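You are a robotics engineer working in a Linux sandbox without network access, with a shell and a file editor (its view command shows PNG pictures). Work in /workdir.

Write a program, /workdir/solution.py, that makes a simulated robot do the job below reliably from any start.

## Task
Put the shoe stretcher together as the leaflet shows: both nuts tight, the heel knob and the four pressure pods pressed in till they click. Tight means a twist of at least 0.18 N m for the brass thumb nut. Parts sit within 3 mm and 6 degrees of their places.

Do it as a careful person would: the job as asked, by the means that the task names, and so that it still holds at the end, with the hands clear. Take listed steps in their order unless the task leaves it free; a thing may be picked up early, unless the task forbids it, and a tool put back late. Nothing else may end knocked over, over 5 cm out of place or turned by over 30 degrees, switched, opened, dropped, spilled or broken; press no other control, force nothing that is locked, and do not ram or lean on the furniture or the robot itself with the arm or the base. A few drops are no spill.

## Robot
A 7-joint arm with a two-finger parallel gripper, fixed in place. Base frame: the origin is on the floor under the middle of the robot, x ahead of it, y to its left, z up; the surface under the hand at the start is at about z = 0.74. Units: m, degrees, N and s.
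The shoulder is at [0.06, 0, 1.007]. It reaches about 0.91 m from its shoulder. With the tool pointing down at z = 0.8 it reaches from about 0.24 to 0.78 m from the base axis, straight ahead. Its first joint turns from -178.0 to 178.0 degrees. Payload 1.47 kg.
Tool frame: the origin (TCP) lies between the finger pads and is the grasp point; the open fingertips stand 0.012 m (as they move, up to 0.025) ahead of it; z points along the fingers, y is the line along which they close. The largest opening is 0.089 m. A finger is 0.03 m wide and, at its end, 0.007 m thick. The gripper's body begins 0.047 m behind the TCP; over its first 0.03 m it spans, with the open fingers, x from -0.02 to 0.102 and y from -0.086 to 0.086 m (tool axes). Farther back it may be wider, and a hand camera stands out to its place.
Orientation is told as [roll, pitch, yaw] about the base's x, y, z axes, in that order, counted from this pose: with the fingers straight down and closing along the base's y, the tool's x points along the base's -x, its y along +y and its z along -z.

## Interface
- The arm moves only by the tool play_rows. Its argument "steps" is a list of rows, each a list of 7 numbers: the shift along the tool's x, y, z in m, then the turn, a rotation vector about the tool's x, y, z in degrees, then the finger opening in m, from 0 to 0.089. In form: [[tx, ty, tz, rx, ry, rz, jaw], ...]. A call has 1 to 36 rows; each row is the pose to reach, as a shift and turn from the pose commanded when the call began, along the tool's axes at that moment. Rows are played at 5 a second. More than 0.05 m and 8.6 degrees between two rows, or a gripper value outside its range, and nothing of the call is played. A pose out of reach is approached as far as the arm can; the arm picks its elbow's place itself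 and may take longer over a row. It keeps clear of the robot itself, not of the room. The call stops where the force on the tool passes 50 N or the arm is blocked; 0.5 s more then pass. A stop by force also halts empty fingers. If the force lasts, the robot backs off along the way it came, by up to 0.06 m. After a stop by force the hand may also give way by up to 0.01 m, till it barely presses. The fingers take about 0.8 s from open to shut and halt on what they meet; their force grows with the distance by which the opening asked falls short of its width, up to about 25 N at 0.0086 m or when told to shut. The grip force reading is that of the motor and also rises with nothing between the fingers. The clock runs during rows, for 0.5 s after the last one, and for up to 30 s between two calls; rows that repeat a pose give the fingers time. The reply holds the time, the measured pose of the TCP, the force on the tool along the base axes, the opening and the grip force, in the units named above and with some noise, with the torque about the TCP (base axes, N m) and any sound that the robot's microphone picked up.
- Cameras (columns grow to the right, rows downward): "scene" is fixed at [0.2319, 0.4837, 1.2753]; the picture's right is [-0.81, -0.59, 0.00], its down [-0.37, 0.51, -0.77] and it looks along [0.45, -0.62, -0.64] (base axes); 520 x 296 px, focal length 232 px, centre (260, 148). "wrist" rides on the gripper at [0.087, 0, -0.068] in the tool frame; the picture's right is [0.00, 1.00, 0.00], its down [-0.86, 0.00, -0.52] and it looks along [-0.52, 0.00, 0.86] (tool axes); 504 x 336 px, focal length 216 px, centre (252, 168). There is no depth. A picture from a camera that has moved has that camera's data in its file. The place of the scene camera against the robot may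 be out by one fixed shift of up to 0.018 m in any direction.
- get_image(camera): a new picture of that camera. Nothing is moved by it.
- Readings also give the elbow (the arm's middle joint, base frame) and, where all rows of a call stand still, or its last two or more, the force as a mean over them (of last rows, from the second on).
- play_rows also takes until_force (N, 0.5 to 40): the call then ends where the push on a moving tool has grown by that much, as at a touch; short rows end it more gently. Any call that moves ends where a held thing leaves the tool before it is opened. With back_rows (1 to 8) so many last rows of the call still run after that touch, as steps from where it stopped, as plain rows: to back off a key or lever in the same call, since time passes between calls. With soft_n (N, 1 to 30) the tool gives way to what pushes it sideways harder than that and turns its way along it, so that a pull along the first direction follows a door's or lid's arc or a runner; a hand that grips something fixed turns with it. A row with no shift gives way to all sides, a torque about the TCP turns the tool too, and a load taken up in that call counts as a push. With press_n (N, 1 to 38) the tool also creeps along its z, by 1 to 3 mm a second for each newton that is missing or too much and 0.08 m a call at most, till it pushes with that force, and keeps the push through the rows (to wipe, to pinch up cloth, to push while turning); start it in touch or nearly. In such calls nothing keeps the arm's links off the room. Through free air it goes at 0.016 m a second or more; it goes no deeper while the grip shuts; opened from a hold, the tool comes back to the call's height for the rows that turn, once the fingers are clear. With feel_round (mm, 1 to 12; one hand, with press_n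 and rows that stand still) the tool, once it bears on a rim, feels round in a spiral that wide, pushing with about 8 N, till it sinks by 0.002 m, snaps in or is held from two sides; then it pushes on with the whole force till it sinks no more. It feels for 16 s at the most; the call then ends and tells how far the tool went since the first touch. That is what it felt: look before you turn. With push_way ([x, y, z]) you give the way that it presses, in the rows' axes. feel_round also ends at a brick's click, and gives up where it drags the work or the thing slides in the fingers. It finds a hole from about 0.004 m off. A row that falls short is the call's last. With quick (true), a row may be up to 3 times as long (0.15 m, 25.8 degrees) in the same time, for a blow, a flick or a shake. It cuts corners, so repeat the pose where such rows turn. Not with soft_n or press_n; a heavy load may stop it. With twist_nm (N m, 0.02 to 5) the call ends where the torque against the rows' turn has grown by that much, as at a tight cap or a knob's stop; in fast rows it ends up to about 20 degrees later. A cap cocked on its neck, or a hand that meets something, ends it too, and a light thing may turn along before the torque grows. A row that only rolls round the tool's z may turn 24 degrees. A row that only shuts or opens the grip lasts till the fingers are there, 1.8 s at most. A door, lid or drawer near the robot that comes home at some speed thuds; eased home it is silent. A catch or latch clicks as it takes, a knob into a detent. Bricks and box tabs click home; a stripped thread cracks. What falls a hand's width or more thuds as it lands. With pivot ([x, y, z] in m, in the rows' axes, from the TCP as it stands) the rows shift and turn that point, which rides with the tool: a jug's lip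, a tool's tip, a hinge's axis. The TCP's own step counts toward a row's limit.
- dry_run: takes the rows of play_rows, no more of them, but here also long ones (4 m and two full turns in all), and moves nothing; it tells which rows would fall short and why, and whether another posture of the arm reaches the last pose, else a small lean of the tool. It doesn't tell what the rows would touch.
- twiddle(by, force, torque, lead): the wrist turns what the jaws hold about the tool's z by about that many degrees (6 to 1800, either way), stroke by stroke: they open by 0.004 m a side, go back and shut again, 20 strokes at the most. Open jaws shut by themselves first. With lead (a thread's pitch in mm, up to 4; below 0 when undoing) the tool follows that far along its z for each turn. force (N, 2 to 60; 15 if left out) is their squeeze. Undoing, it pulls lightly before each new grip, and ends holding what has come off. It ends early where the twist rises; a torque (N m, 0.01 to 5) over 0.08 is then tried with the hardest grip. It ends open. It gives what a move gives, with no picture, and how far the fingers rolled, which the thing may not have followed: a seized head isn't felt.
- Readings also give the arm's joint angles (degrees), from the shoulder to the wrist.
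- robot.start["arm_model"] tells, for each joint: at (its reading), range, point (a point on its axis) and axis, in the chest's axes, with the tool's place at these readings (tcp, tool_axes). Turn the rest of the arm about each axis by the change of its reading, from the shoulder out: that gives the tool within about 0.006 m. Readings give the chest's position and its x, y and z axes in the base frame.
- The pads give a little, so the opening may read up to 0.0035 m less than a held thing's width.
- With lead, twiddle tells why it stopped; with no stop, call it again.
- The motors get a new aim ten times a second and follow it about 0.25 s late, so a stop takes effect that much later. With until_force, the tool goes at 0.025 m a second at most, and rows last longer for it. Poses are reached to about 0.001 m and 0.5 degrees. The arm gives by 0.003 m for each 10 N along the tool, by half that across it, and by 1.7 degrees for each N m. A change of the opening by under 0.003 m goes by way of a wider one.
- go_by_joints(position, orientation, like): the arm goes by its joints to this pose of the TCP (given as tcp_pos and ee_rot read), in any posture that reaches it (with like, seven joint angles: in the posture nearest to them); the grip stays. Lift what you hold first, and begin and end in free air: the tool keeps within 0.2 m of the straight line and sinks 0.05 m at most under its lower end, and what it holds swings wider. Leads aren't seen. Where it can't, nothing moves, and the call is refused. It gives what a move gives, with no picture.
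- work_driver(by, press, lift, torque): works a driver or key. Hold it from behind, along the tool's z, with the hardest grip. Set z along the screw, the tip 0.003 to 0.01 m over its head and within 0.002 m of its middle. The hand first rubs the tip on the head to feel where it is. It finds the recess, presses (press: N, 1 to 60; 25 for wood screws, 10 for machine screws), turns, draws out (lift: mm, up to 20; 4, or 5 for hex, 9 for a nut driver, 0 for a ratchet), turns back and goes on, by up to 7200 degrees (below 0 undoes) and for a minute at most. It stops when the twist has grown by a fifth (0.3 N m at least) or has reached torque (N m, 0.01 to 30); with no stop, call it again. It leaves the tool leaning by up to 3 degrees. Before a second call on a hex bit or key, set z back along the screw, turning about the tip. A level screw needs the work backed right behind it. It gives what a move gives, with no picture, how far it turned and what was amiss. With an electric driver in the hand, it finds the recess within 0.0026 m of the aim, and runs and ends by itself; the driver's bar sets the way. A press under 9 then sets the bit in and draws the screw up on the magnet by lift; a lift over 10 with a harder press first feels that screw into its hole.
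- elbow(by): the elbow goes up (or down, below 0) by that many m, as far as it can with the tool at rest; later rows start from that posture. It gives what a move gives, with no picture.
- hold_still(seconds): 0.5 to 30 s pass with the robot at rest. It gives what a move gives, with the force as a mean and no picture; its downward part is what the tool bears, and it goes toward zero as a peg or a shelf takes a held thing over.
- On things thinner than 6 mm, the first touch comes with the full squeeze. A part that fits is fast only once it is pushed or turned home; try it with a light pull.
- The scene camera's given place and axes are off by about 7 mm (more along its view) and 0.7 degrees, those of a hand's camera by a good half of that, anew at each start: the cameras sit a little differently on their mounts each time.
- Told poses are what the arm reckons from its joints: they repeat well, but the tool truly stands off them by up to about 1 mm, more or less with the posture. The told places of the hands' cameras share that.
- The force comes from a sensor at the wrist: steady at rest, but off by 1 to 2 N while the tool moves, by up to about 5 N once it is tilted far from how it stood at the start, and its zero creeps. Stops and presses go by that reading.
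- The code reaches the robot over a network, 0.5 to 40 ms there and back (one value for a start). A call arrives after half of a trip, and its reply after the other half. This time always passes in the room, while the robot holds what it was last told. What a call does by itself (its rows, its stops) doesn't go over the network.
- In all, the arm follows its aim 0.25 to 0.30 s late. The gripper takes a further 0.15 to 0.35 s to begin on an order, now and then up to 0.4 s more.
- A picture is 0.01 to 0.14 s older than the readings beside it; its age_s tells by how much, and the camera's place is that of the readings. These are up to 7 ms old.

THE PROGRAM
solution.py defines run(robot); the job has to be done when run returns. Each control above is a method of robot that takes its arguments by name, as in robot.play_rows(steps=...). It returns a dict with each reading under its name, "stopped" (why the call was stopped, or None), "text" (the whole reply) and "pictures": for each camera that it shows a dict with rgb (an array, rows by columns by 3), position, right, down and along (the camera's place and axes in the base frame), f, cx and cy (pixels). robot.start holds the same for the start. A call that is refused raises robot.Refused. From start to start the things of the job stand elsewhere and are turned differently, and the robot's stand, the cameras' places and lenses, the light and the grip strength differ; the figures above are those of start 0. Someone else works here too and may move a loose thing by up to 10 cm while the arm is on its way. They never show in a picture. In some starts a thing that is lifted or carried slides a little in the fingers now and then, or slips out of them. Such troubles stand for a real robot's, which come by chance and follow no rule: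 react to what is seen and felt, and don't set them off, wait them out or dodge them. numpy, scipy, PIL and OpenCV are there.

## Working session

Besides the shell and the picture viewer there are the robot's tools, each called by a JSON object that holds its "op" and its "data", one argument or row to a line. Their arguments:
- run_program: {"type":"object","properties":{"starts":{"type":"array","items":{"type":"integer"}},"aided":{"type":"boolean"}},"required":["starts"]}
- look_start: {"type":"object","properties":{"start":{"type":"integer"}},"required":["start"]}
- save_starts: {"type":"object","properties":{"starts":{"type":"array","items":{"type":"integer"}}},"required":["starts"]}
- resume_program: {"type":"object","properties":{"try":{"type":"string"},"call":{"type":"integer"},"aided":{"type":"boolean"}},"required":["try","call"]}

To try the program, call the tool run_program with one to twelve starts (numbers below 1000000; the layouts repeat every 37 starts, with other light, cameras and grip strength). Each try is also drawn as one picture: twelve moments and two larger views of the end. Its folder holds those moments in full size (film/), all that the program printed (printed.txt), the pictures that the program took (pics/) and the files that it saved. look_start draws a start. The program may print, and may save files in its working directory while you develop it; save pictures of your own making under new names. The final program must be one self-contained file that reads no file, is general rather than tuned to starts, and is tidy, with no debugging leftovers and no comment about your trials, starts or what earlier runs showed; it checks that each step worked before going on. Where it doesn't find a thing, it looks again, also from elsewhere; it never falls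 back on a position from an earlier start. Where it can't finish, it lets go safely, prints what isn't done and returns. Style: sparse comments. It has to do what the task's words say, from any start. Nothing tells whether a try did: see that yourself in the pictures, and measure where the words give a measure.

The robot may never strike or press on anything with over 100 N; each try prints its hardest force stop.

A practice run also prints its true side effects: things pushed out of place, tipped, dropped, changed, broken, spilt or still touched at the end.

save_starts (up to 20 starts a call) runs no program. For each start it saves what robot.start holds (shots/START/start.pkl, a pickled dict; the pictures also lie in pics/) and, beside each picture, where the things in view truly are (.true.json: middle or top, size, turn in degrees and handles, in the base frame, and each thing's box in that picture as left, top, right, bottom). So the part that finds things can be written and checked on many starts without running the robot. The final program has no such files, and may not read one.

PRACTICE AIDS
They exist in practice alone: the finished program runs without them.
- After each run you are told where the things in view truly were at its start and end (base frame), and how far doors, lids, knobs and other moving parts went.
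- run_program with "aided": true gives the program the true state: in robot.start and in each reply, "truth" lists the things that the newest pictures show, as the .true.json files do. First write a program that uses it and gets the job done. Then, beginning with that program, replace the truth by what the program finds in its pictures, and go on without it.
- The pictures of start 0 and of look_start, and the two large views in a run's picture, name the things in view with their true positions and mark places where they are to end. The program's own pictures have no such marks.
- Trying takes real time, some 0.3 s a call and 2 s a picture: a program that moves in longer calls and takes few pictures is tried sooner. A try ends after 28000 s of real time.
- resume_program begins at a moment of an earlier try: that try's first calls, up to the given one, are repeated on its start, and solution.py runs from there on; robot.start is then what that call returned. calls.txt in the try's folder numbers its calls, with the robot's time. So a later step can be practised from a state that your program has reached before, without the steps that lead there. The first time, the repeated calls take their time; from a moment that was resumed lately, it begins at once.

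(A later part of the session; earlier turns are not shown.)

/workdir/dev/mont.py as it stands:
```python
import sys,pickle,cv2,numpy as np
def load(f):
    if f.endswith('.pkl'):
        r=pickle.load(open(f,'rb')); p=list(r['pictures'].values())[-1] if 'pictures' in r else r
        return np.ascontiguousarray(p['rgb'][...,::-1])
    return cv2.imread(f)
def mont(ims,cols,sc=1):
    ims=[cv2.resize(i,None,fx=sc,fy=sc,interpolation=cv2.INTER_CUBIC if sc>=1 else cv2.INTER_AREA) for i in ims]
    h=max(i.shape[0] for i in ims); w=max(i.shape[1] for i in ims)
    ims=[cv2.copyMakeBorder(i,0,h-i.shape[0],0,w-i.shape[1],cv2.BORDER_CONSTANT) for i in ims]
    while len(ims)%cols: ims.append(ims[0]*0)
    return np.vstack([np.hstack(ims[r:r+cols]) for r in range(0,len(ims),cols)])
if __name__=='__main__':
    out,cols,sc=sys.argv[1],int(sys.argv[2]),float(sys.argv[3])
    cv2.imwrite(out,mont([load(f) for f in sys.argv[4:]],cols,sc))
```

View /workdir/pics/a.png

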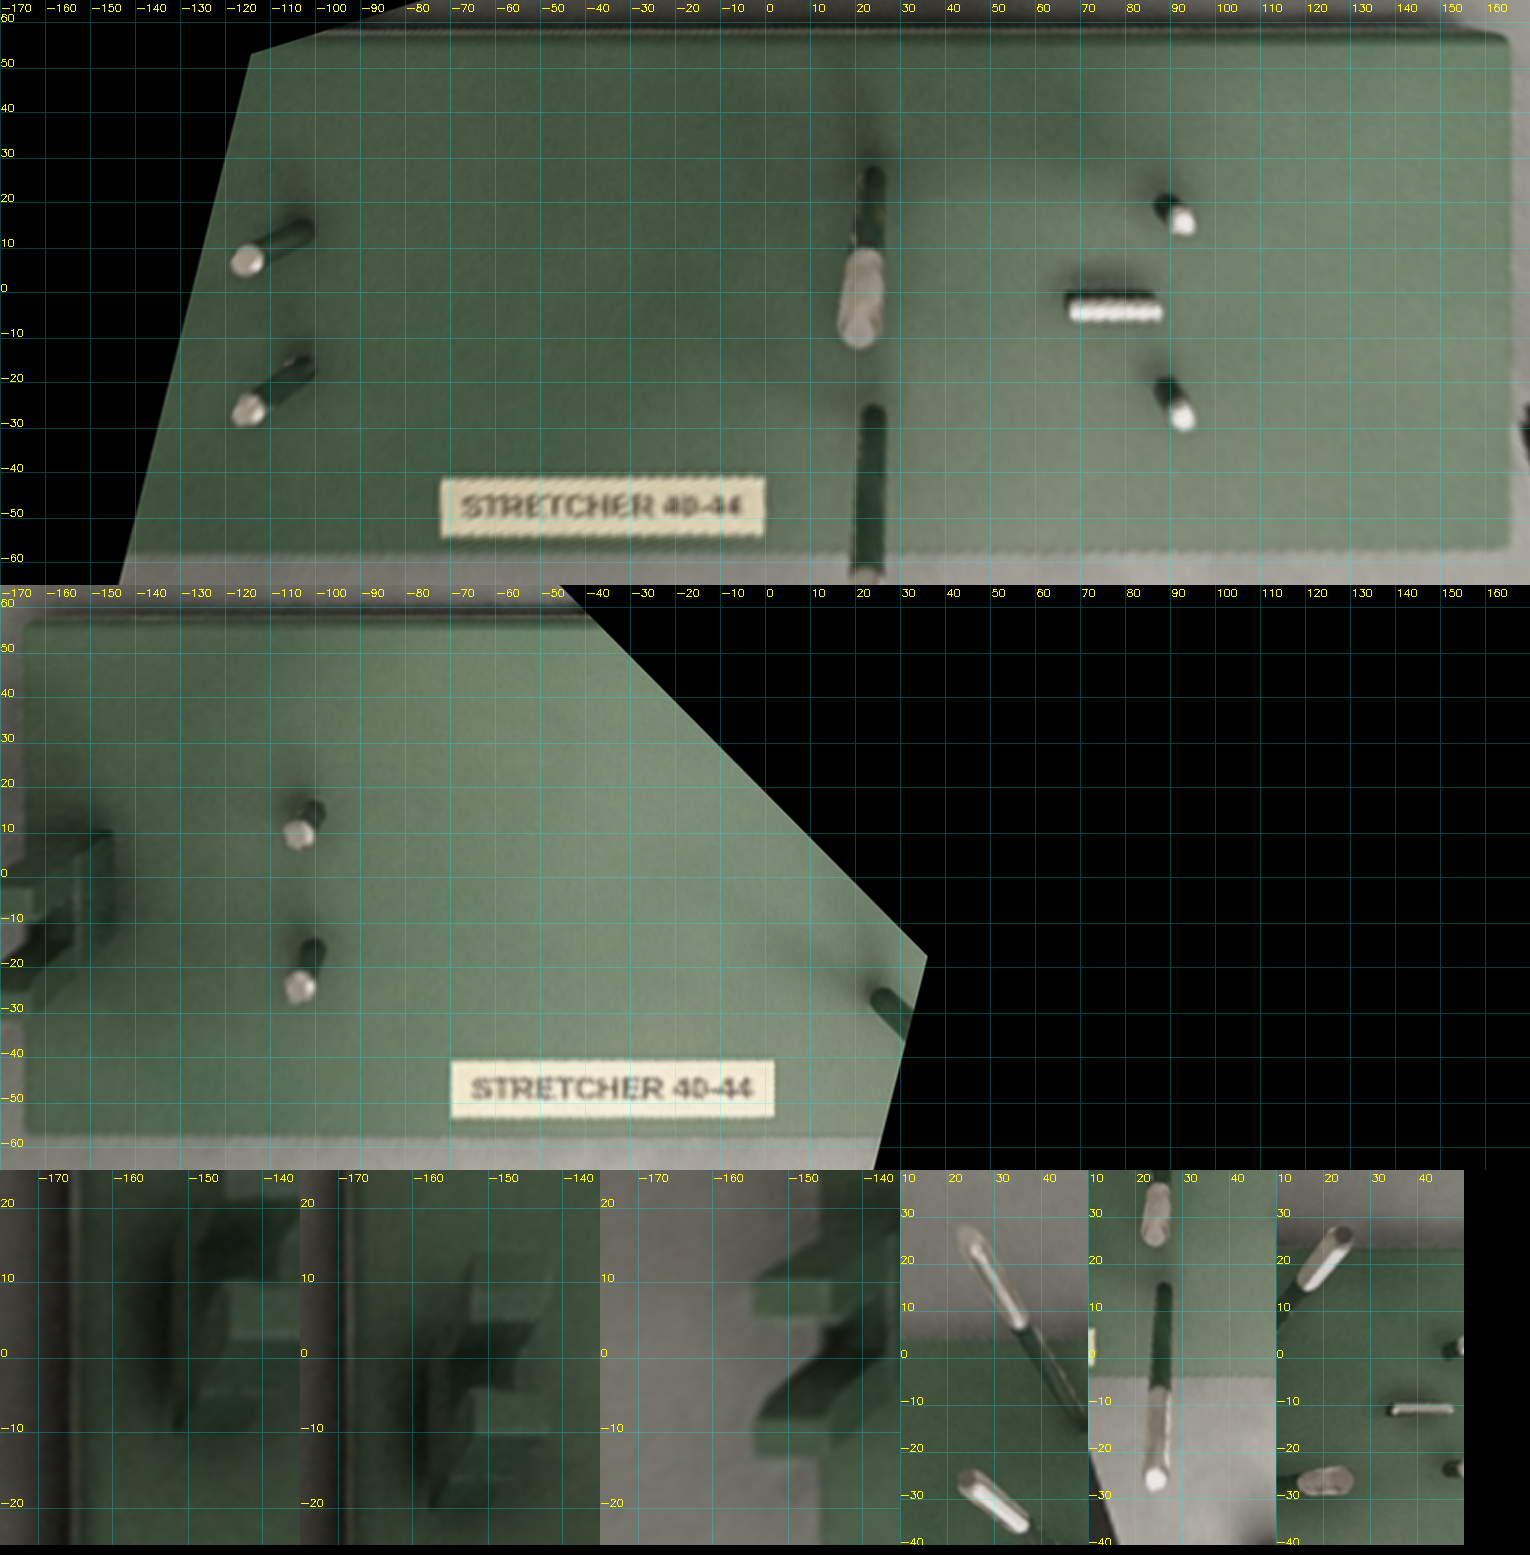

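View /workdir/pics/b.png

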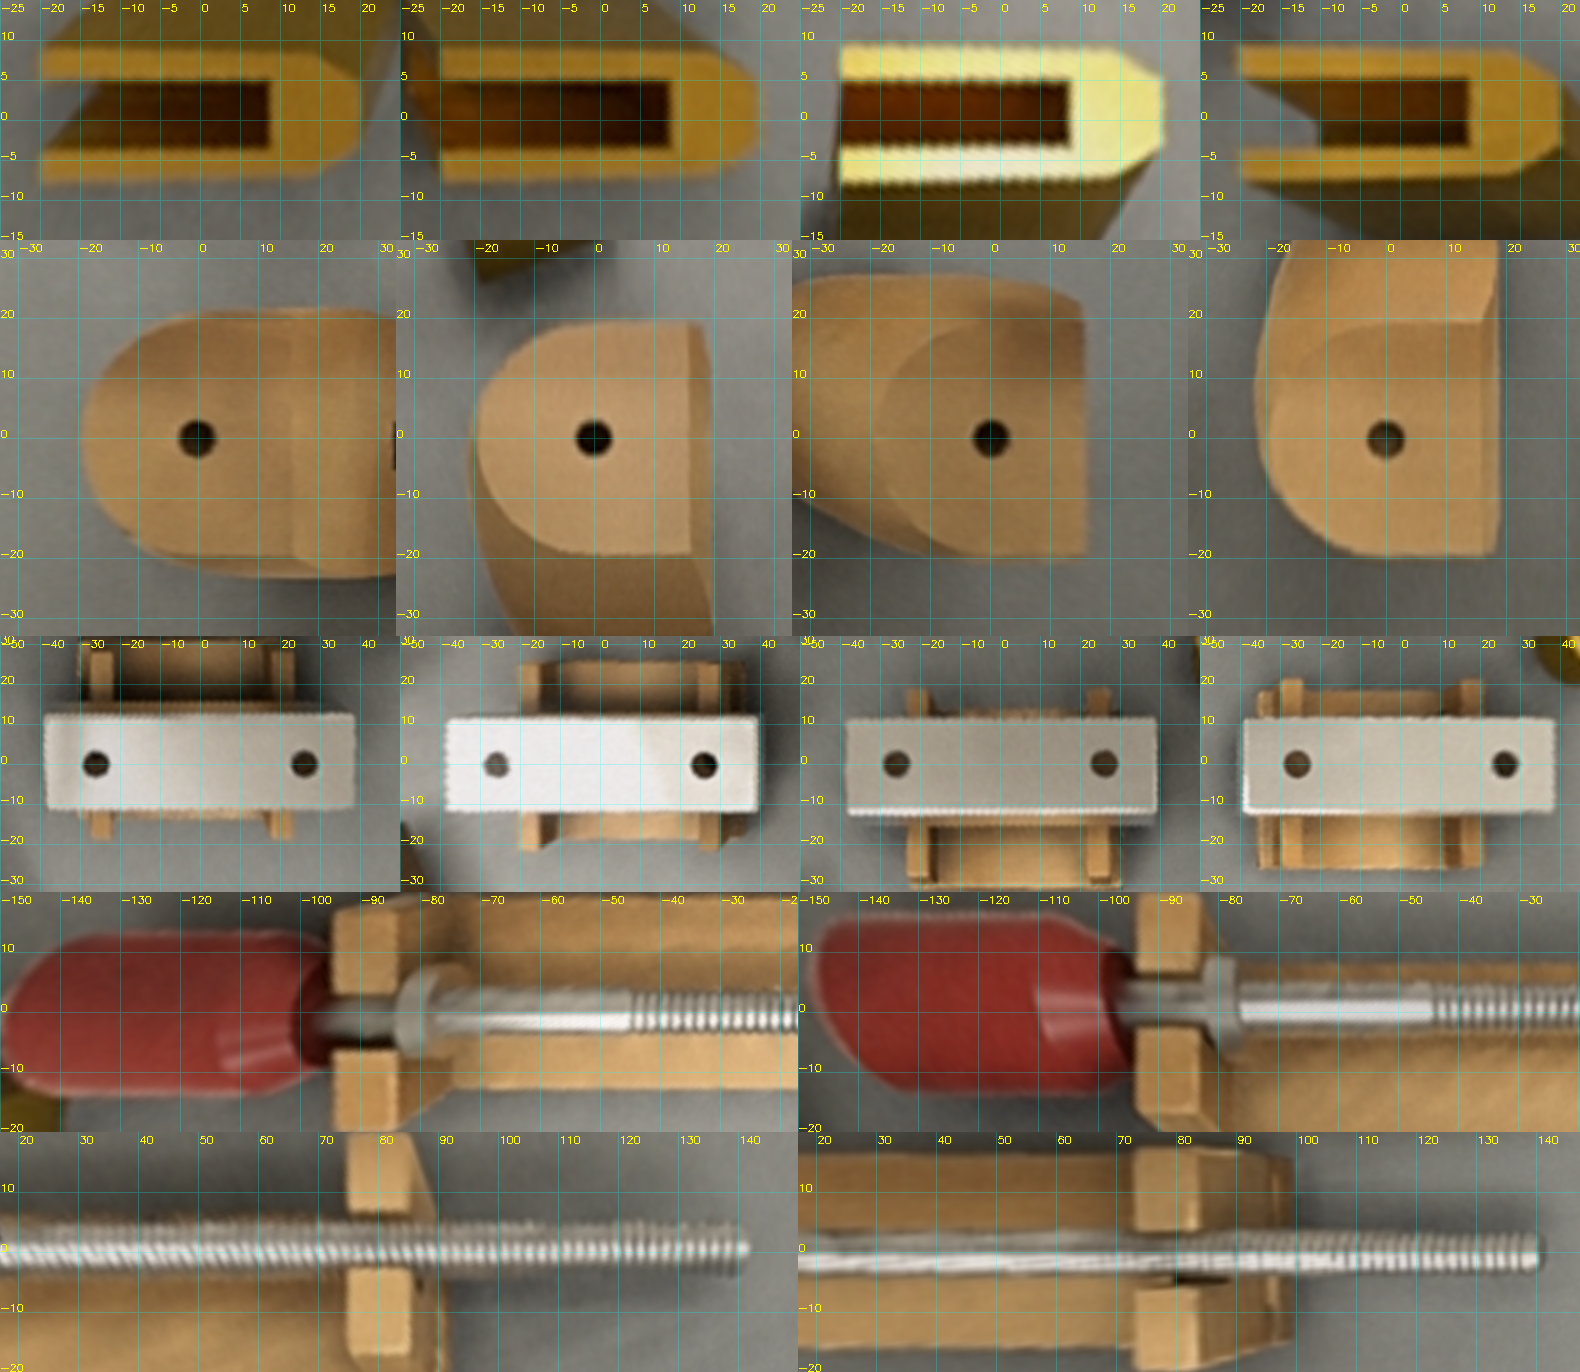

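```bash
cd /workdir; cat > dev/base2.py <<'EOF'
import numpy as np, cv2, pickle, json
from scipy.spatial.transform import Rotation as Rot
np.set_printoptions(precision=2, suppress=True, linewidth=200)
R0 = np.diag([-1.0, 1.0, -1.0])
def rz(a): return Rot.from_euler('z', a, degrees=True).as_matrix()
def ry(a): return Rot.from_euler('y', a, degrees=True).as_matrix()
def rx(a): return Rot.from_euler('x', a, degrees=True).as_matrix()
def rpy2R(e): return Rot.from_euler('xyz', e, degrees=True).as_matrix() @ R0
def R2rpy(R): return Rot.from_matrix(R @ R0.T).as_euler('xyz', degrees=True)
def wrap(a): return (a + 180) % 360 - 180
def down(h): return rz(h + 180) @ R0
def tip(gap): return 12 + np.sqrt(55 ** 2 - (35.465 - (88.9 - gap) / 2) ** 2) - 42.039
STD = {'stopped','text','time','tcp_pos','ee_rot','force','moment','finger_gap','gripper_force','joint angles','elbow','chest position','chest axes','pictures','truth','arm_model',"joints allow a turn about the tool's z of"}
class Arm:
    def __init__(s, robot):
        s.r = robot; s.out = []; s.take(robot.start if 'tcp_pos' in robot.start else robot.hold_still(seconds=0.5)); s.jaw = min(89, s.gap) if s.last['gripper_force'] < 3 else 0
    def take(s, r):
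        s.last = r; s.p = np.array(r['tcp_pos']) * 1000 - [0, 0, 740]; s.R = rpy2R(r['ee_rot']); s.gap = r['finger_gap'] * 1000
        return r
    def log(s, tag):
        r = s.last
        print(tag, 't', r['time'], s.p, r['ee_rot'], 'F', r['force'], 'M', r['moment'], 'gap', round(s.gap, 1), r['gripper_force'], r['stopped'] or '', {k: v for k, v in r.items() if k not in STD} or '')
    def rows(s, rows, **kw):
        return s.take(s.r.play_rows(steps=[[r[0] / 1000, r[1] / 1000, r[2] / 1000, *map(float, r[3:6]), r[6] / 1000] for r in rows], **kw))
    def move(s, p=None, R=None, jaw=None, step=40, ang=8, hold=0, **kw):
        p = s.p if p is None else np.array(p, float); R = s.R if R is None else R
        s.jaw = s.jaw if jaw is None else jaw
        while True:
            d = s.R.T @ (p - s.p); rv = Rot.from_matrix(s.R.T @ R).as_rotvec(degrees=True)
            n = max(1, int(np.ceil(max(np.linalg.norm(d) / step, np.linalg.norm(rv) / ang))))
            m = min(n, 36 - hold)
            rows = [[*(d * k / n), *(rv * k / n), s.jaw] for k in range(1, m + 1)]
            r = s.rows(rows + [rows[-1]] * hold, **kw)
            if m == n or r['stopped'] or 'out of reach' in r['text']: return r
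    def fine(s, p, R, **kw):
        for k in range(3):
            s.move(p, R, hold=1, **kw)
            if np.linalg.norm(s.p - p) < 0.25: break
    def grip(s, jaw):
        s.jaw = jaw; return s.rows([[0, 0, 0, 0, 0, 0, jaw]] * 2)
    def joints(s, p, R, **kw):
        return s.take(s.r.go_by_joints(position=[float(x) for x in (np.array(p) + [0, 0, 740]) / 1000], orientation=[float(x) for x in R2rpy(R)], **kw))
    def over(s, p, h):
        az = np.degrees(np.arctan2(p[1], p[0] - 60))
        return s.joints(p, down(h), like=[az, 20, 0, 100, 0, 60, float(wrap(az - h))])
    def shot(s, tag, cam='wrist'):
        r = s.r.get_image(camera=cam)
        s.out.append(dict(tag=tag, pic=r['pictures'][cam], tcp=s.last['tcp_pos'], rot=s.last['ee_rot'], gap=s.gap, truth=r.get('truth')))
        pickle.dump(s.out, open('shots.pkl', 'wb'))
        return r.get('truth')
    def truth(s, tag, name):
        for t in s.shot(tag):
            if t['name'] == name and np.linalg.norm(np.array(t['centre'][:2]) * 1000 - s.p[:2]) < 150: print('   true', name, np.array(t['centre']) * 1000 - [0, 0, 740], t['yaw'], t['tilt'], t['foot_top_z'])
EOF
cat > dev/t3.py <<'EOF'
def run(robot):
    a = Arm(robot)
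    sc = robot.start['pictures']['scene']; C = np.array(sc['position']) * 1000 - [0, 0, 740]
    al, dn, rt = (np.array(sc[k]) for k in ('along', 'down', 'right'))
    toe = np.array([442.0, 220.74]) + rz(-66)[:2, :2] @ [-3, 3]
    parts = [('brass wedge', [559 - .1, -22.8], 170.7 - 180, 17, 10), ('heel block', np.array([589.93, 69.42]) + rz(150)[:2, 0] * 5, -30, 54, 15), ('left toe block', toe, -66, 40, 28),
             ('hinge link', [446.5, -385.7], -20.2, 24, 12), ('brass thumb nut', [519.58, -369.55], -80, 26, 2), ('heel knob', [543, -530], -45, 20, 11),
             ('orange pressure pod', [376, -340], 0, 16, 10), ('blue pressure pod', [268, -199], -90, 21, 10)]
    for name, xy, h, w, zt in parts:
        a.over([*xy, 120], h); a.move(jaw=w + 14); a.move([*xy, 70])
        g = np.array([*xy, zt + tip(w)])
        a.fine(g, down(h), step=15); a.grip(0); a.log(name)
        a.move(g + [0, 0, 80], step=20); a.truth('held ' + name, name); a.log('  lifted')
        a.over([350, 250, 300], 30)
        p = C + al * 110
        Rs = Rot.from_matrix(np.column_stack([al, rt, dn])).as_matrix()
        for R in (Rs, Rs @ ry(-60)) + ((Rs @ rz(90),) if 'block' in name else ()):
            try:
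                a.joints(p - R[:, 2] * 25 + al * 60, R); a.move(p - R[:, 2] * 25, R, hold=2); a.shot('scene ' + name, 'scene')
                a.move(p - R[:, 2] * 25 + al * 60, R)
            except robot.Refused as e:
                print('refused', e)
        a.over([350, 250, 300], 30)
        a.over([*xy, 120], h); a.fine(g + [0, 0, 3], down(h), step=20); a.move(g - [0, 0, 2], step=1, until_force=2); a.log('  down')
        a.grip(w + 14); a.move([*xy, 100]); a.truth('put', name)
EOF
cat dev/base2.py dev/t3.py > solution.py
```

```text
(no output)
```

{"op": "run_program", "data": {
  "starts": [0],
  "aided": true
}}

```text
start 0: the program ran to its end; ended at 305 s after 223 calls; force stops 0; side effects: none; picture: runs/007_start0/film.png
truly, at the start (base frame, m): stretcher bed middle [0.412, -0.139, 0.776], turned -92.0 degrees; brass wedge middle [0.559, -0.022, 0.753], turned 170.0 degrees; screw spindle middle [0.592, -0.195, 0.76], turned -91.0 degrees; heel block middle [0.592, 0.069, 0.762], turned 150.0 degrees; hinge link middle [0.447, -0.385, 0.754], turned -110.0 degrees; left toe block middle [0.45, 0.209, 0.758], turned -66.0 degrees; right toe block middle [0.327, 0.207, 0.758], turned -62.0 degrees; brass thumb nut middle [0.52, -0.369, 0.745], turned -83.0 degrees; blue pressure pod middle [0.268, -0.199, 0.75], turned -117.0 degrees; brass thumb nut middle [0.654, -0.43, 0.745], turned 104.0 degrees; blue pressure pod middle [0.507, -0.317, 0.75], turned 169.0 degrees; orange pressure pod middle [0.376, -0.34, 0.75], turned 180.0 degrees; heel knob middle [0.543, -0.53, 0.751], turned -37.0 degrees; spindle rest middle [0.591, -0.192, 0.752], turned -91.0 degrees; link rest middle [0.447, -0.385, 0.745], turned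 -110.0 degrees; leaflet middle [0.829, -0.165, 0.873], turned -84.0 degrees
truly, at the end (base frame, m): stretcher bed middle [0.412, -0.139, 0.776], turned -92.0 degrees; brass wedge middle [0.57, -0.025, 0.753], turned 171.0 degrees; screw spindle middle [0.592, -0.195, 0.76], turned -91.0 degrees; heel block middle [0.594, 0.069, 0.763], turned 150.0 degrees; hinge link middle [0.464, -0.342, 0.743], turned 70.0 degrees; left toe block middle [0.452, 0.209, 0.758], turned -66.0 degrees; right toe block middle [0.327, 0.207, 0.758], turned -62.0 degrees; brass thumb nut middle [0.518, -0.369, 0.745], turned -90.0 degrees; blue pressure pod middle [0.268, -0.199, 0.75], turned -117.0 degrees; pod rack middle [0.333, -0.45, 0.747], turned -90.0 degrees; link rest middle [0.447, -0.385, 0.745], turned -110.0 degrees; spindle rest middle [0.591, -0.192, 0.752], turned -91.0 degrees
30.    5.] 104.0 0 [0.74, 0.751]
heel knob t 204.7 [ 542.7 -530.2   36.4] [0.1, 0.0, 135.1] F [-0.1, 0.2, 0.1] M [-0.01, -0.01, 0.0] gap 19.7 25.2  {'mean force': [-0.04, 0.08, 0.03]}
   true heel knob [ 543. -530.   90.] -37.0 1 [0.819, 0.842]
  lifted t 206.2 [ 542.8 -529.8  115.6] [0.1, 0.0, 135.1] F [0.0, 0.0, -0.3] M [0.01, 0.0, 0.0] gap 19.7 24.7  
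  down t 229.2 [ 542.8 -529.7   36.3] [-0.1, 0.1, 135.0] F [0.0, 0.1, 0.5] M [-0.02, -0.02, 0.0] gap 19.7 24.8 stopped in row 5: the force on the tool changed by as much as was asked; the commanded pose now lies on the row's line, as far along as the tool got {'stopped in row 5': "the force on the tool changed by as much as was asked; the commanded pose now lies on the row's line, as far along as the tool got"}
   true heel knob [ 543. -529.   11.] -38.0 0 [0.74, 0.763]
orange pressure pod t 241.9 [ 376.4 -340.    35.1] [-0.4, 0.1, -180.0] F [0.0, 0.0, 0.1] M [0.01, -0.01, 0.0] gap 15.9 24.9  {'mean force': [-0.08, 0.01, -0.03]}
   true orange pressure pod [ 376. -339.   91.] 180.0 0 [0.82, 0.841]
  lifted t 243.3 [ 375.7 -339.2  115. ] [-0.4, 0.1, 180.0] F [-0.1, 0.1, 0.0] M [-0.01, -0.03, -0.01] gap 15.9 25.1  
  down t 265.4 [ 376.1 -340.    35.1] [-0.1, 0.1, 179.8] F [0.0, -0.1, 0.2] M [0.0, -0.01, 0.0] gap 15.9 24.9 stopped in row 5: the force on the tool changed by as much as was asked; the commanded pose now lies on the row's line, as far along as the tool got {'stopped in row 5': "the force on the tool changed by as much as was asked; the commanded pose now lies on the row's line, as far along as the tool got"}
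   true orange pressure pod [ 376. -340.   10.] -180.0 0 [0.74, 0.761]
blue pressure pod t 277.1 [ 267.5 -199.5   34.3] [-0.1, -0.2, 89.8] F [-0.2, 0.1, 0.1] M [-0.01, -0.03, 0.0] gap 20.8 24.9  {'mean force': [-0.04, 0.06, 0.0]}
   true blue pressure pod [ 268. -198.   91.] -117.0 0 [0.82, 0.842]
  lifted t 278.7 [ 268.1 -198.3  114.8] [-0.1, -0.2, 89.8] F [-0.3, 0.1, -0.3] M [-0.01, -0.05, -0.01] gap 20.8 25.5  
  down t 302.1 [ 268.2 -199.1   34.5] [-0.1, 0.0, 89.7] F [-0.1, 0.0, 0.3] M [-0.01, -0.01, -0.01] gap 20.8 24.9 stopped in row 5: the force on the tool changed by as much as was asked; the commanded pose now lies on the row's line, as far along as the tool got {'stopped in row 5': "the force on the tool changed by as much as was asked; the commanded pose now lies on the row's line, as far along as the tool got"}
   true blue pressure pod [ 268. -199.   10.] -117.0 0 [0.74, 0.761]
```

```bash
cd /workdir; head -28 runs/007_start0/printed.txt | cut -c1-210;  python3 -c "
import sys; sys.path.insert(0,'dev')
from mont import *
S=pickle.load(open('runs/007_start0/shots.pkl','rb'))
print([(i,s['tag']) for i,s in enumerate(S)])
cv2.imwrite('pics/a.png',mont([s['pic']['rgb'][60:236,170:350,::-1] for s in S if s['tag'].startswith('scene')],6,1.6))
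cv2.imwrite('pics/b.png',mont([s['pic']['rgb'][130:336,150:354,::-1] for s in S if s['tag'].startswith('held')],4,1.9))
"
```

```text
brass wedge t 10.9 [558.7 -23.3  34.6] [-0.4, 0.1, 170.7] F [-0.2, 0.3, 0.0] M [0.01, 0.01, 0.0] gap 16.5 24.8  {'mean force': [0.04, 0.17, 0.02]}
   true brass wedge [558. -22.  94.] 170.0 0 [0.82, 0.848]
  lifted t 12.5 [558.4 -22.1 115.2] [-0.1, 0.0, 170.7] F [0.0, 0.0, -1.1] M [-0.02, -0.01, -0.01] gap 16.5 25.4  
  down t 33.1 [559.1 -23.   36.4] [0.2, -0.3, 170.3] F [0.0, 0.0, 0.0] M [0.0, 0.01, 0.0] gap 15.9 25.1 stopped in row 5: the force on the tool changed by as much as was asked; the commanded pose now lies on th
   true brass wedge [570. -25.  13.] 171.0 0 [0.74, 0.767]
heel block t 45.6 [585.5  71.5  37.6] [-0.4, 0.1, 149.7] F [0.1, -0.1, 0.2] M [0.01, 0.0, 0.0] gap 53.7 24.9  {'mean force': [0.1, -0.16, 0.13]}
   true heel block [592.  70. 100.] 150.0 0 [0.818, 0.863]
  lifted t 47.8 [585.9  73.2 115.6] [-0.4, 0.1, 149.7] F [0.0, 0.0, -0.5] M [0.01, 0.0, 0.0] gap 53.7 24.7  
  down t 75.2 [587.8  72.4  40.6] [-0.6, 0.5, 149.8] F [-0.1, -0.2, 0.6] M [0.03, 0.04, -0.01] gap 53.2 23.4 stopped in row 5: the force on the tool changed by as much as was asked; the commanded pose now lies 
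   true heel block [594.  69.  23.] 150.0 0 [0.74, 0.785]
left toe block t 87.8 [444.1 224.3  51.2] [0.0, -0.3, 113.7] F [0.2, 0.2, 0.2] M [-0.01, -0.02, 0.0] gap 37.3 24.9  {'mean force': [0.05, 0.06, 0.19]}
   true left toe block [451. 210. 100.] -66.0 0 [0.822, 0.858]
  lifted t 89.3 [443.4 225.1 132.9] [0.0, -0.3, 113.7] F [-0.1, 0.0, -1.0] M [0.01, -0.02, -0.01] gap 37.3 24.5  
  down t 117.8 [443.6 223.9  51.3] [-0.1, 0.1, 114.0] F [-0.1, 0.2, -0.5] M [0.03, 0.0, 0.0] gap 37.3 24.3 stopped in row 5: the force on the tool changed by as much as was asked; the commanded pose now lies on
   true left toe block [452. 209.  18.] -66.0 0 [0.74, 0.776]
hinge link t 130.4 [ 447.1 -385.1   37.3] [-0.1, -0.1, 159.8] F [-0.1, 0.1, 0.3] M [0.0, -0.02, 0.0] gap 24.0 24.7  {'mean force': [-0.15, 0.07, 0.19]}
   true hinge link [ 446. -385.   94.] -110.0 0 [0.83, 0.838]
  lifted t 131.7 [ 445.8 -385.3  116.7] [-0.1, -0.1, 159.8] F [-0.1, 0.2, -0.4] M [-0.02, -0.02, 0.0] gap 24.0 25.2  
  down t 156.0 [ 446.1 -385.4   34.5] [0.1, 0.0, 159.8] F [0.1, -0.3, 0.5] M [0.02, 0.0, 0.0] gap 0.0 19.9 stopped in row 6: the force on the tool changed by as much as was asked; the commanded pose now lies on
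   true hinge link [ 459. -345.    3.] 70.0 180 [0.74, 0.747]
brass thumb nut t 167.8 [ 524.7 -368.1   32.4] [-0.7, 0.2, 100.2] F [3.4, 1.9, 17.2] M [0.18, 0.22, -0.02] gap 26.5 24.9  {'mean force': [0.22, 0.92, 16.97]}
   true brass thumb nut [ 514. -367.   68.] -86.0 7 [0.8, 0.815]
  lifted t 169.1 [ 514.  -368.7   92.9] [-0.1, -0.3, 100.0] F [0.1, 0.1, -0.3] M [-0.03, 0.01, 0.0] gap 25.9 24.7  
  down t 192.3 [ 520.1 -369.7   32.1] [0.2, 0.3, 100.1] F [0.3, -0.2, 0.7] M [-0.03, 0.01, 0.01] gap 25.7 24.8 stopped in row 2: the force on the tool changed by as much as was asked; the commanded pose now lie
   true brass thumb nut [ 518. -369.    5.] -90.0 0 [0.74, 0.751]
   true brass thumb nut [ 654. -430.    5.] 104.0 0 [0.74, 0.751]
heel knob t 204.7 [ 542.7 -530.2   36.4] [0.1, 0.0, 135.1] F [-0.1, 0.2, 0.1] M [-0.01, -0.01, 0.0] gap 19.7 25.2  {'mean force': [-0.04, 0.08, 0.03]}
   true heel knob [ 543. -530.   90.] -37.0 1 [0.819, 0.842]
[(0, 'held brass wedge'), (1, 'scene brass wedge'), (2, 'scene brass wedge'), (3, 'put'), (4, 'held heel block'), (5, 'scene heel block'), (6, 'scene heel block'), (7, 'scene heel block'), (8, 'put'), (9, 'held left toe block'), (10, 'scene left toe block'), (11, 'scene left toe block'), (12, 'scene left toe block'), (13, 'put'), (14, 'held hinge link'), (15, 'scene hinge link'), (16, 'scene hinge link'), (17, 'put'), (18, 'held brass thumb nut'), (19, 'scene brass thumb nut'), (20, 'scene brass thumb nut'), (21, 'put'), (22, 'held heel knob'), (23, 'scene heel knob'), (24, 'scene heel knob'), (25, 'put'), (26, 'held orange pressure pod'), (27, 'scene orange pressure pod'), (28, 'scene orange pressure pod'), (29, 'put'), (30, 'held blue pressure pod'), (31, 'scene blue pressure pod'), (32, 'scene blue pressure pod'), (33, 'put')]
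```

View /workdir/pics/a.png

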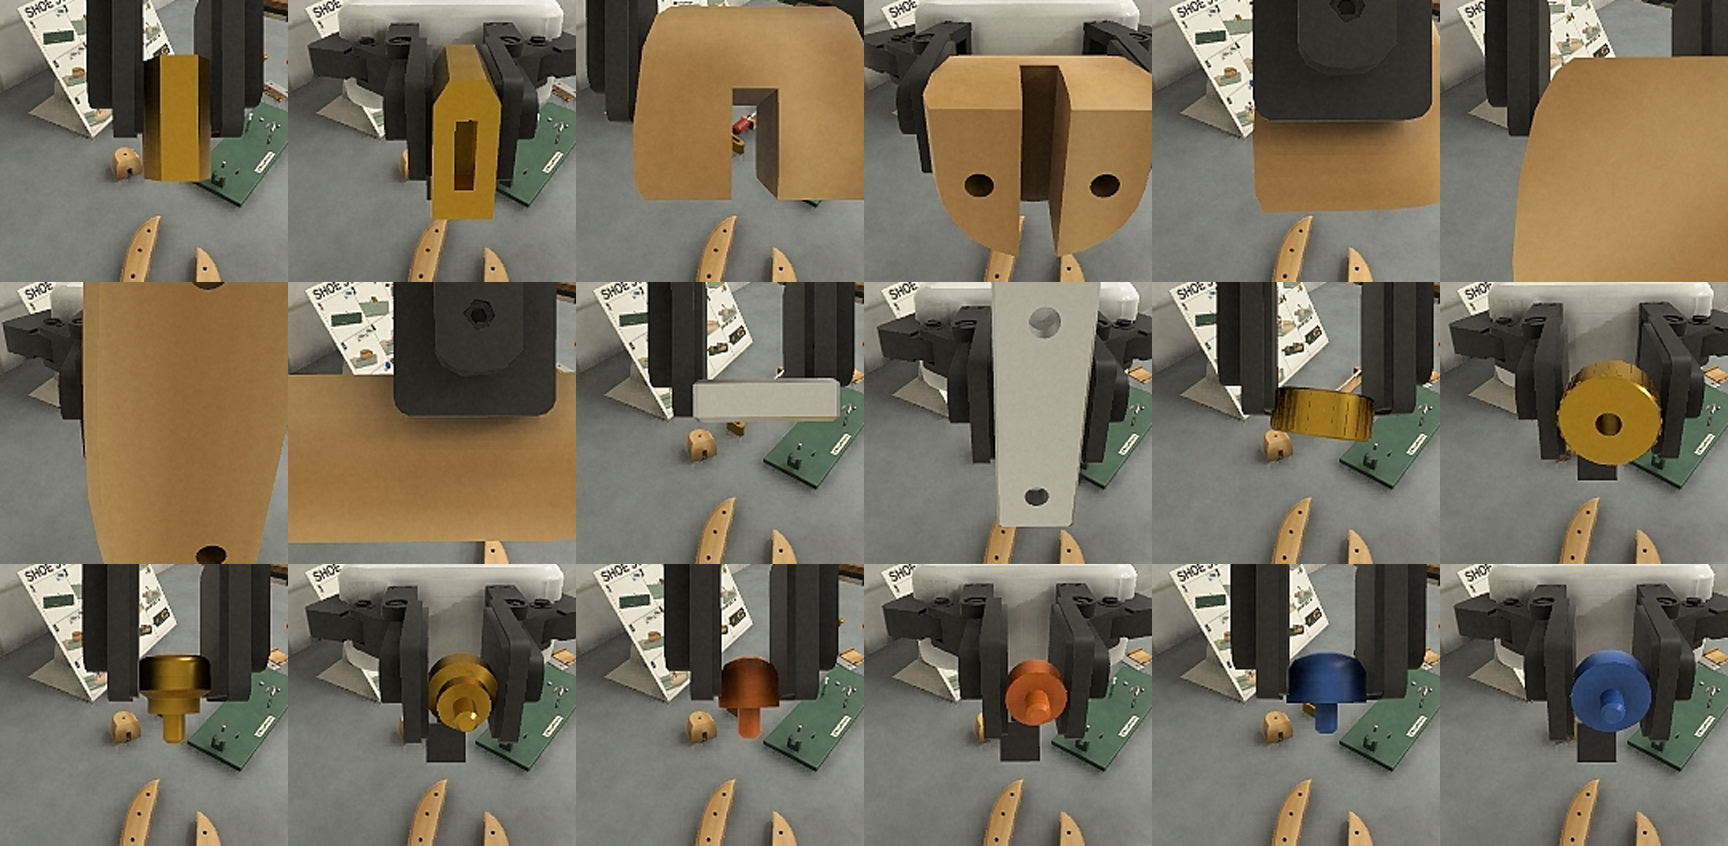

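View /workdir/pics/b.png

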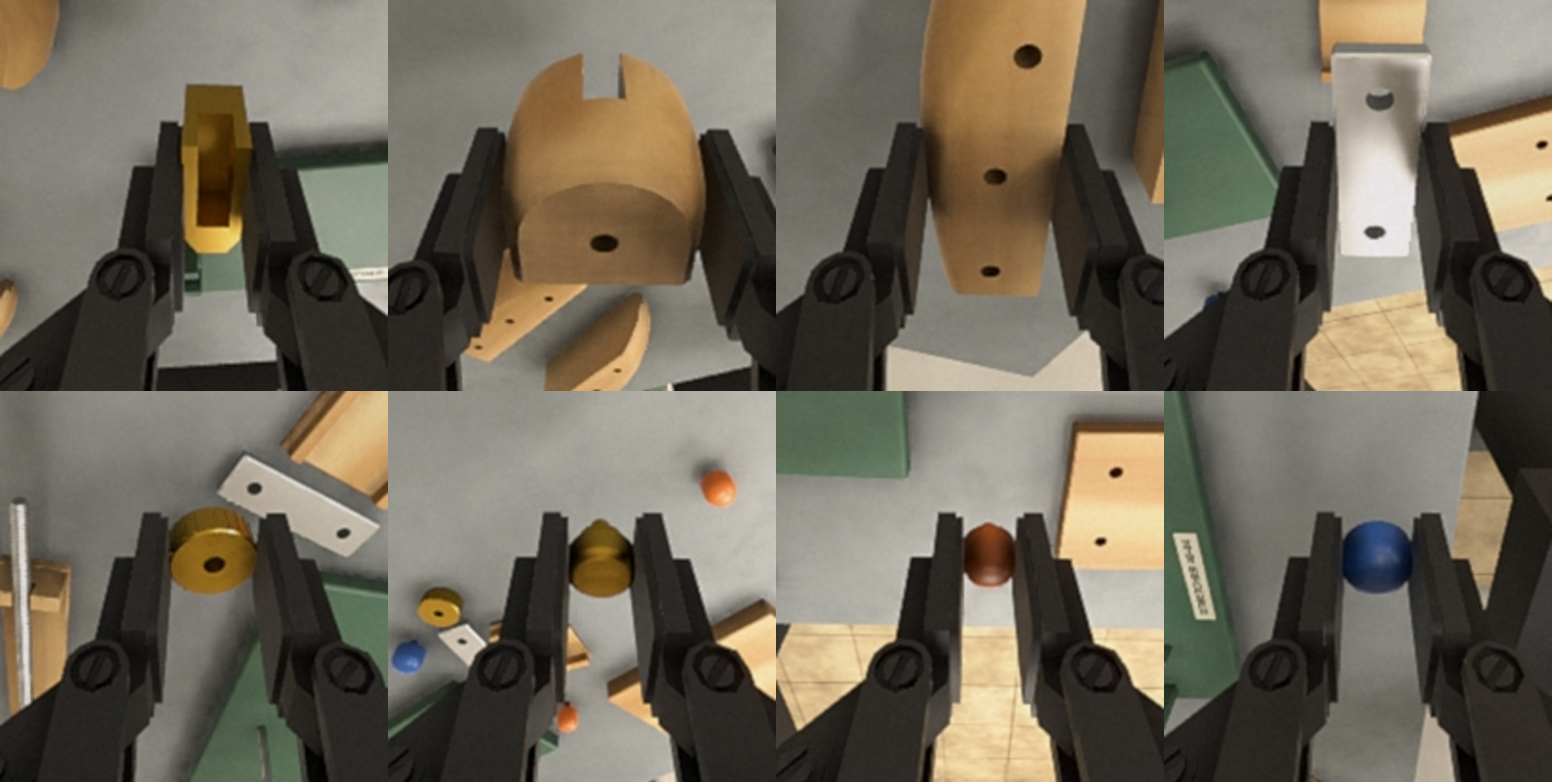

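```bash
cd /workdir; sed -n 100,118p runs/007_start0/calls.txt; ls runs/007_start0/film
```

```text
100 139.4 s play_rows
101 139.5 s get_image
102 140.5 s play_rows
103 142.2 s go_by_joints
104 143.5 s play_rows
105 143.6 s get_image
106 144.5 s play_rows
107 147.2 s go_by_joints
108 150.1 s go_by_joints
109 151.9 s play_rows
110 152.9 s play_rows
111 153.8 s play_rows
112 156.0 s play_rows
113 157.5 s play_rows
114 158.7 s play_rows
115 158.7 s get_image
116 160.8 s go_by_joints
117 162.1 s play_rows
118 163.1 s play_rows
00_0s.png
01_18s.png
02_39s.png
03_62s.png
04_84s.png
05_100s.png
06_119s.png
07_144s.png
08_177s.png
09_229s.png
10_268s.png
11_305s.png
```

View /workdir/runs/007_start0/film.png

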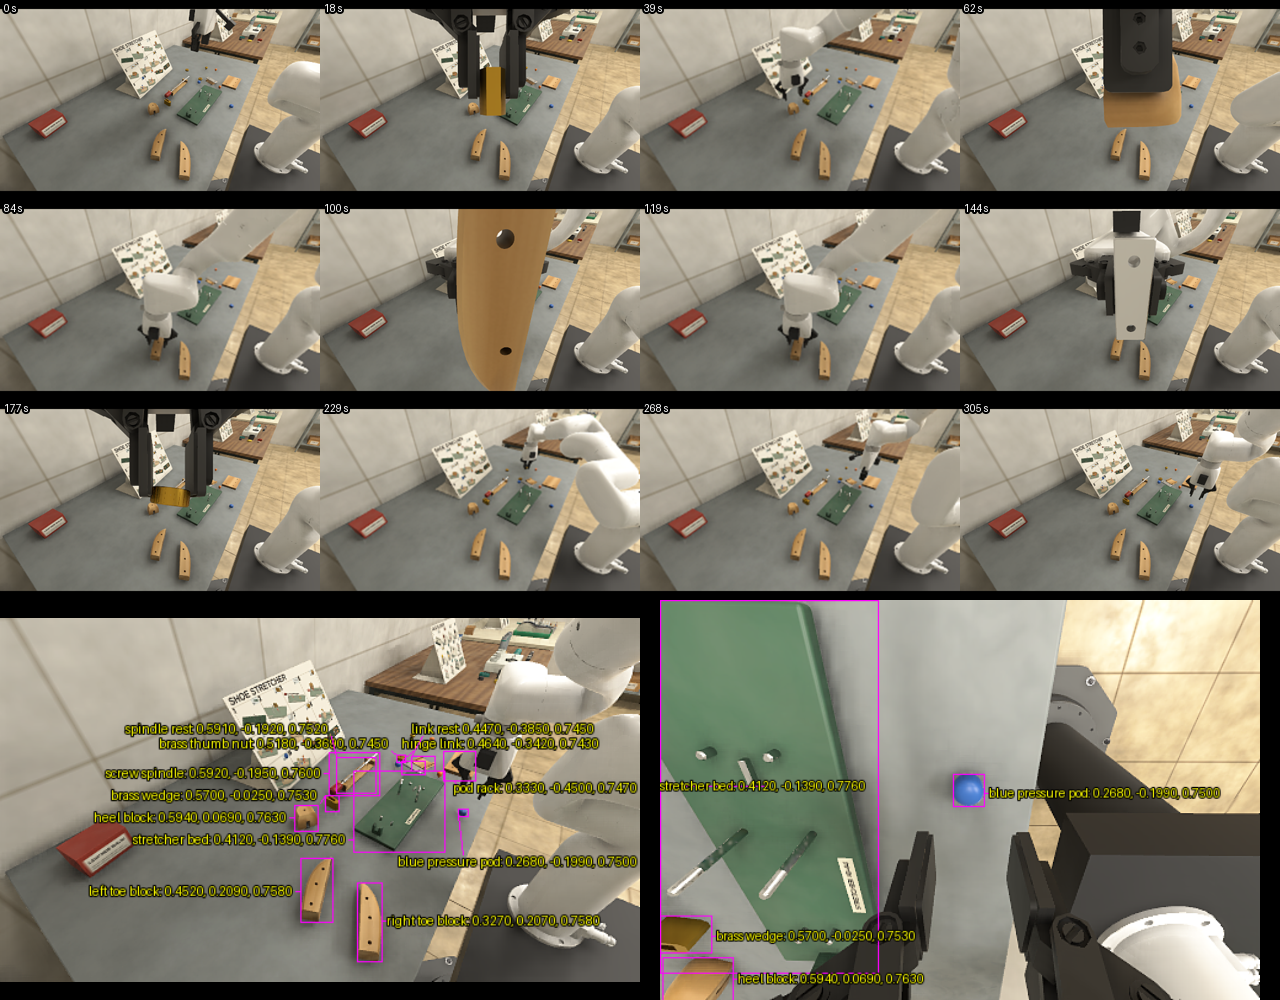

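```bash
cd /workdir; cat > dev/t4.py <<'EOF'
def run(robot):
    a = Arm(robot); a.log('start')
    a.take(robot.hold_still(seconds=0.5)); a.log('still')
    a.truth('x', 'hinge link')
    for k in range(4):
        a.move(a.p - [0, 0, 19], step=20); a.log('down')
        a.take(robot.hold_still(seconds=0.5)); a.log('still')
    a.truth('x', 'hinge link')
EOF
cat dev/base2.py dev/t4.py > solution.py
```

```text
(no output)
```

{"op": "resume_program", "data": {
  "try": "runs/007_start0",
  "call": 108,
  "aided": true
}}

```text
start 0: the program ran to its end; ended at 158 s after 11 calls; force stops 0; side effects: none; picture: runs/008_start0/film.png
truly, at the start (base frame, m): stretcher bed middle [0.412, -0.139, 0.776], turned -92.0 degrees; brass wedge middle [0.559, -0.022, 0.753], turned 170.0 degrees; screw spindle middle [0.592, -0.195, 0.76], turned -91.0 degrees; heel block middle [0.592, 0.069, 0.762], turned 150.0 degrees; hinge link middle [0.447, -0.385, 0.754], turned -110.0 degrees; left toe block middle [0.45, 0.209, 0.758], turned -66.0 degrees; right toe block middle [0.327, 0.207, 0.758], turned -62.0 degrees; brass thumb nut middle [0.52, -0.369, 0.745], turned -83.0 degrees; blue pressure pod middle [0.268, -0.199, 0.75], turned -117.0 degrees; brass thumb nut middle [0.654, -0.43, 0.745], turned 104.0 degrees; blue pressure pod middle [0.507, -0.317, 0.75], turned 169.0 degrees; orange pressure pod middle [0.376, -0.34, 0.75], turned 180.0 degrees; heel knob middle [0.543, -0.53, 0.751], turned -37.0 degrees; spindle rest middle [0.591, -0.192, 0.752], turned -91.0 degrees; link rest middle [0.447, -0.385, 0.745], turned -110.0 degrees; leaflet middle [0.829, -0.165, 0.873], turned -84.0 degrees
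truly, at the end (base frame, m): stretcher bed middle [0.412, -0.139, 0.776], turned -92.0 degrees; brass wedge middle [0.57, -0.025, 0.753], turned 171.0 degrees; screw spindle middle [0.592, -0.195, 0.76], turned -91.0 degrees; heel block middle [0.594, 0.069, 0.763], turned 150.0 degrees; hinge link middle [0.451, -0.368, 0.754], turned 70.0 degrees; left toe block middle [0.452, 0.209, 0.758], turned -66.0 degrees; right toe block middle [0.327, 0.207, 0.758], turned -62.0 degrees; brass thumb nut middle [0.52, -0.369, 0.745], turned -83.0 degrees; blue pressure pod middle [0.268, -0.199, 0.75], turned -117.0 degrees; blue pressure pod middle [0.507, -0.317, 0.75], turned 169.0 degrees; link rest middle [0.447, -0.385, 0.745], turned -110.0 degrees; pod rack middle [0.333, -0.45, 0.747], turned -90.0 degrees; spindle rest middle [0.591, -0.192, 0.752], turned -91.0 degrees; leaflet middle [0.829, -0.165, 0.873], turned -84.0 degrees
start t 150.1 [ 445.6 -386.3  120.2] [0.1, 0.0, 159.8] F [-0.2, 0.2, -0.1] M [-0.01, -0.03, 0.0] gap 0.0 20.4 the held thing left the tool; the commanded pose is now the measured one 
still t 151.1 [ 445.8 -386.3  120.5] [0.1, 0.0, 159.8] F [-0.1, 0.1, -0.1] M [-0.02, -0.01, 0.0] gap 0.0 20.4  {'mean force': [-0.01, 0.18, -0.09]}
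   true hinge link [ 451. -368.   14.] 70.0 180 [0.751, 0.758]
down t 151.9 [ 446.  -386.9  101.4] [0.1, 0.0, 159.8] F [-0.1, 0.2, 0.0] M [-0.01, -0.02, 0.0] gap 0.0 20.1  
still t 153.0 [ 445.8 -386.7  101.5] [0.1, 0.0, 159.8] F [0.0, 0.0, 0.1] M [0.01, -0.01, 0.0] gap 0.0 20.0  {'mean force': [0.02, 0.07, 0.09]}
down t 153.8 [ 445.5 -386.    82.4] [0.1, 0.0, 159.8] F [-0.4, -0.1, -0.2] M [0.03, -0.06, -0.01] gap 0.0 20.4  
still t 154.8 [ 445.9 -386.3   82.7] [0.1, 0.0, 159.8] F [-0.1, 0.1, 0.1] M [-0.01, -0.02, -0.01] gap 0.0 20.7  {'mean force': [-0.06, 0.02, 0.09]}
down t 155.6 [ 445.9 -386.4   63.5] [0.1, 0.0, 159.8] F [-0.1, 0.0, 0.0] M [0.0, -0.02, 0.0] gap 0.0 20.5  
still t 156.6 [ 445.6 -386.3   63.7] [0.1, 0.0, 159.8] F [0.1, 0.0, 0.1] M [0.01, 0.01, 0.0] gap 0.0 20.3  {'mean force': [0.0, 0.01, 0.04]}
down t 157.3 [ 445.8 -386.4   44.9] [0.1, 0.0, 159.8] F [0.1, 0.1, 0.1] M [-0.02, 0.0, -0.02] gap 0.0 20.2  
still t 158.4 [ 445.5 -386.4   44.5] [0.1, 0.0, 159.8] F [-0.1, 0.2, 0.0] M [-0.02, -0.03, 0.0] gap 0.0 20.0  {'mean force': [-0.04, 0.13, -0.01]}
   true hinge link [ 451. -368.   14.] 70.0 180 [0.751, 0.758]
```

```bash
cd /workdir; cat > dev/t5.py <<'EOF'
BY = -91.97
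def bed(x, y, z): return np.array([411.83, -139.0, 0]) + rz(BY) @ [x, y, z]
def loc(o, yaw, x, y): return np.array(o) + rz(yaw)[:2, :2] @ [x, y]
PARTS = [('brass wedge', [559 - .1, -22.8], 170.7 - 180, 17, 10, (76, 0, 14), 180, 8),
 ('screw spindle', loc([592, -195], -91, -5, 0), -91, 8, 13, (-65.7, 0, 16), 0, 9),
 ('heel block', loc([589.93, 69.42], 150, 5, 0), -30, 54, 15, (-94.2, 0, 14), 180, 16),
 ('left toe block', loc([442.0, 220.74], -66.3, 0, 1.7), -66.3, 37.4, 28, (68, 27.7, 14), 0, 60),
 ('right toe block', loc([327, 207], -62, -14, 0.8), -62, 37.4, 28, (68, -27.7, 14), 0, 60),
 ('hinge link', [446.5, -385.7], -20.2, 24, 12, (24, 0, 39), 90, 24),
 ('brass thumb nut', [519.58, -369.55], -80, 26, 2, (24, 26, 70), 90, 4),
 ('brass thumb nut', [654, -430], -80, 26, 2, (24, -26, 70), 90, 4),
 ('heel knob', [543, -530], -45, 20, 11, (-99.2, 0, 50), 90, 11),
 ('blue pressure pod', [268, -199], -90, 21, 10, (68, 26, 41), 0, 11),
 ('blue pressure pod', [507, -317], -90, 21, 10, (68, -26, 41), 0, 11),
 ('orange pressure pod', [376, -340], 0, 16, 10, (106, 20, 41), 0, 11)]
def run(robot):
    a = Arm(robot)
    a.over([450, -100, 250], -10)
    for name, xy, h, w, zt, dest, dh, above in PARTS:
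        a.move([*xy, 130], down(h), jaw=w + 14); a.move([*xy, 70])
        g = np.array([*xy, zt + tip(w)])
        a.fine(g, down(h), step=15); a.grip(0); a.log(name)
        a.move(g + [0, 0, 85], step=20); a.truth('held ' + name, name); a.log('  lifted')
        e = bed(*dest) + [0, 0, g[2]]; R = down(BY + dh)
        a.move([*e[:2], a.p[2]], R, step=30); a.fine(e + [0, 0, above], R, step=15); a.truth('above ' + name, name); a.log('  above'); print('   aim', e)
        a.move(e - [0, 0, 2], R, step=3, until_force=3); a.log('  touch')
        if a.p[2] > e[2] + 1.2 or 'nut' in name:
            a.rows([[0, 0, 0, 0, 0, 0, 0]] * 5, press_n=25 if 'pod' in name or 'knob' in name else 8, feel_round=4); a.log('  felt')
        a.truth('in', name)
        if 'nut' in name:
            for k in range(4):
                a.take(robot.twiddle(by=1800, lead=1.0, torque=0.25)); a.log('  twiddle'); a.truth('tw', name)
                if a.last['stopped']: break
        else: a.grip(w + 6)
        a.move(a.p + [0, 0, 80], step=20); a.truth('put', name)
EOF
cat dev/base2.py dev/t5.py > solution.py
```

```text
(no output)
```

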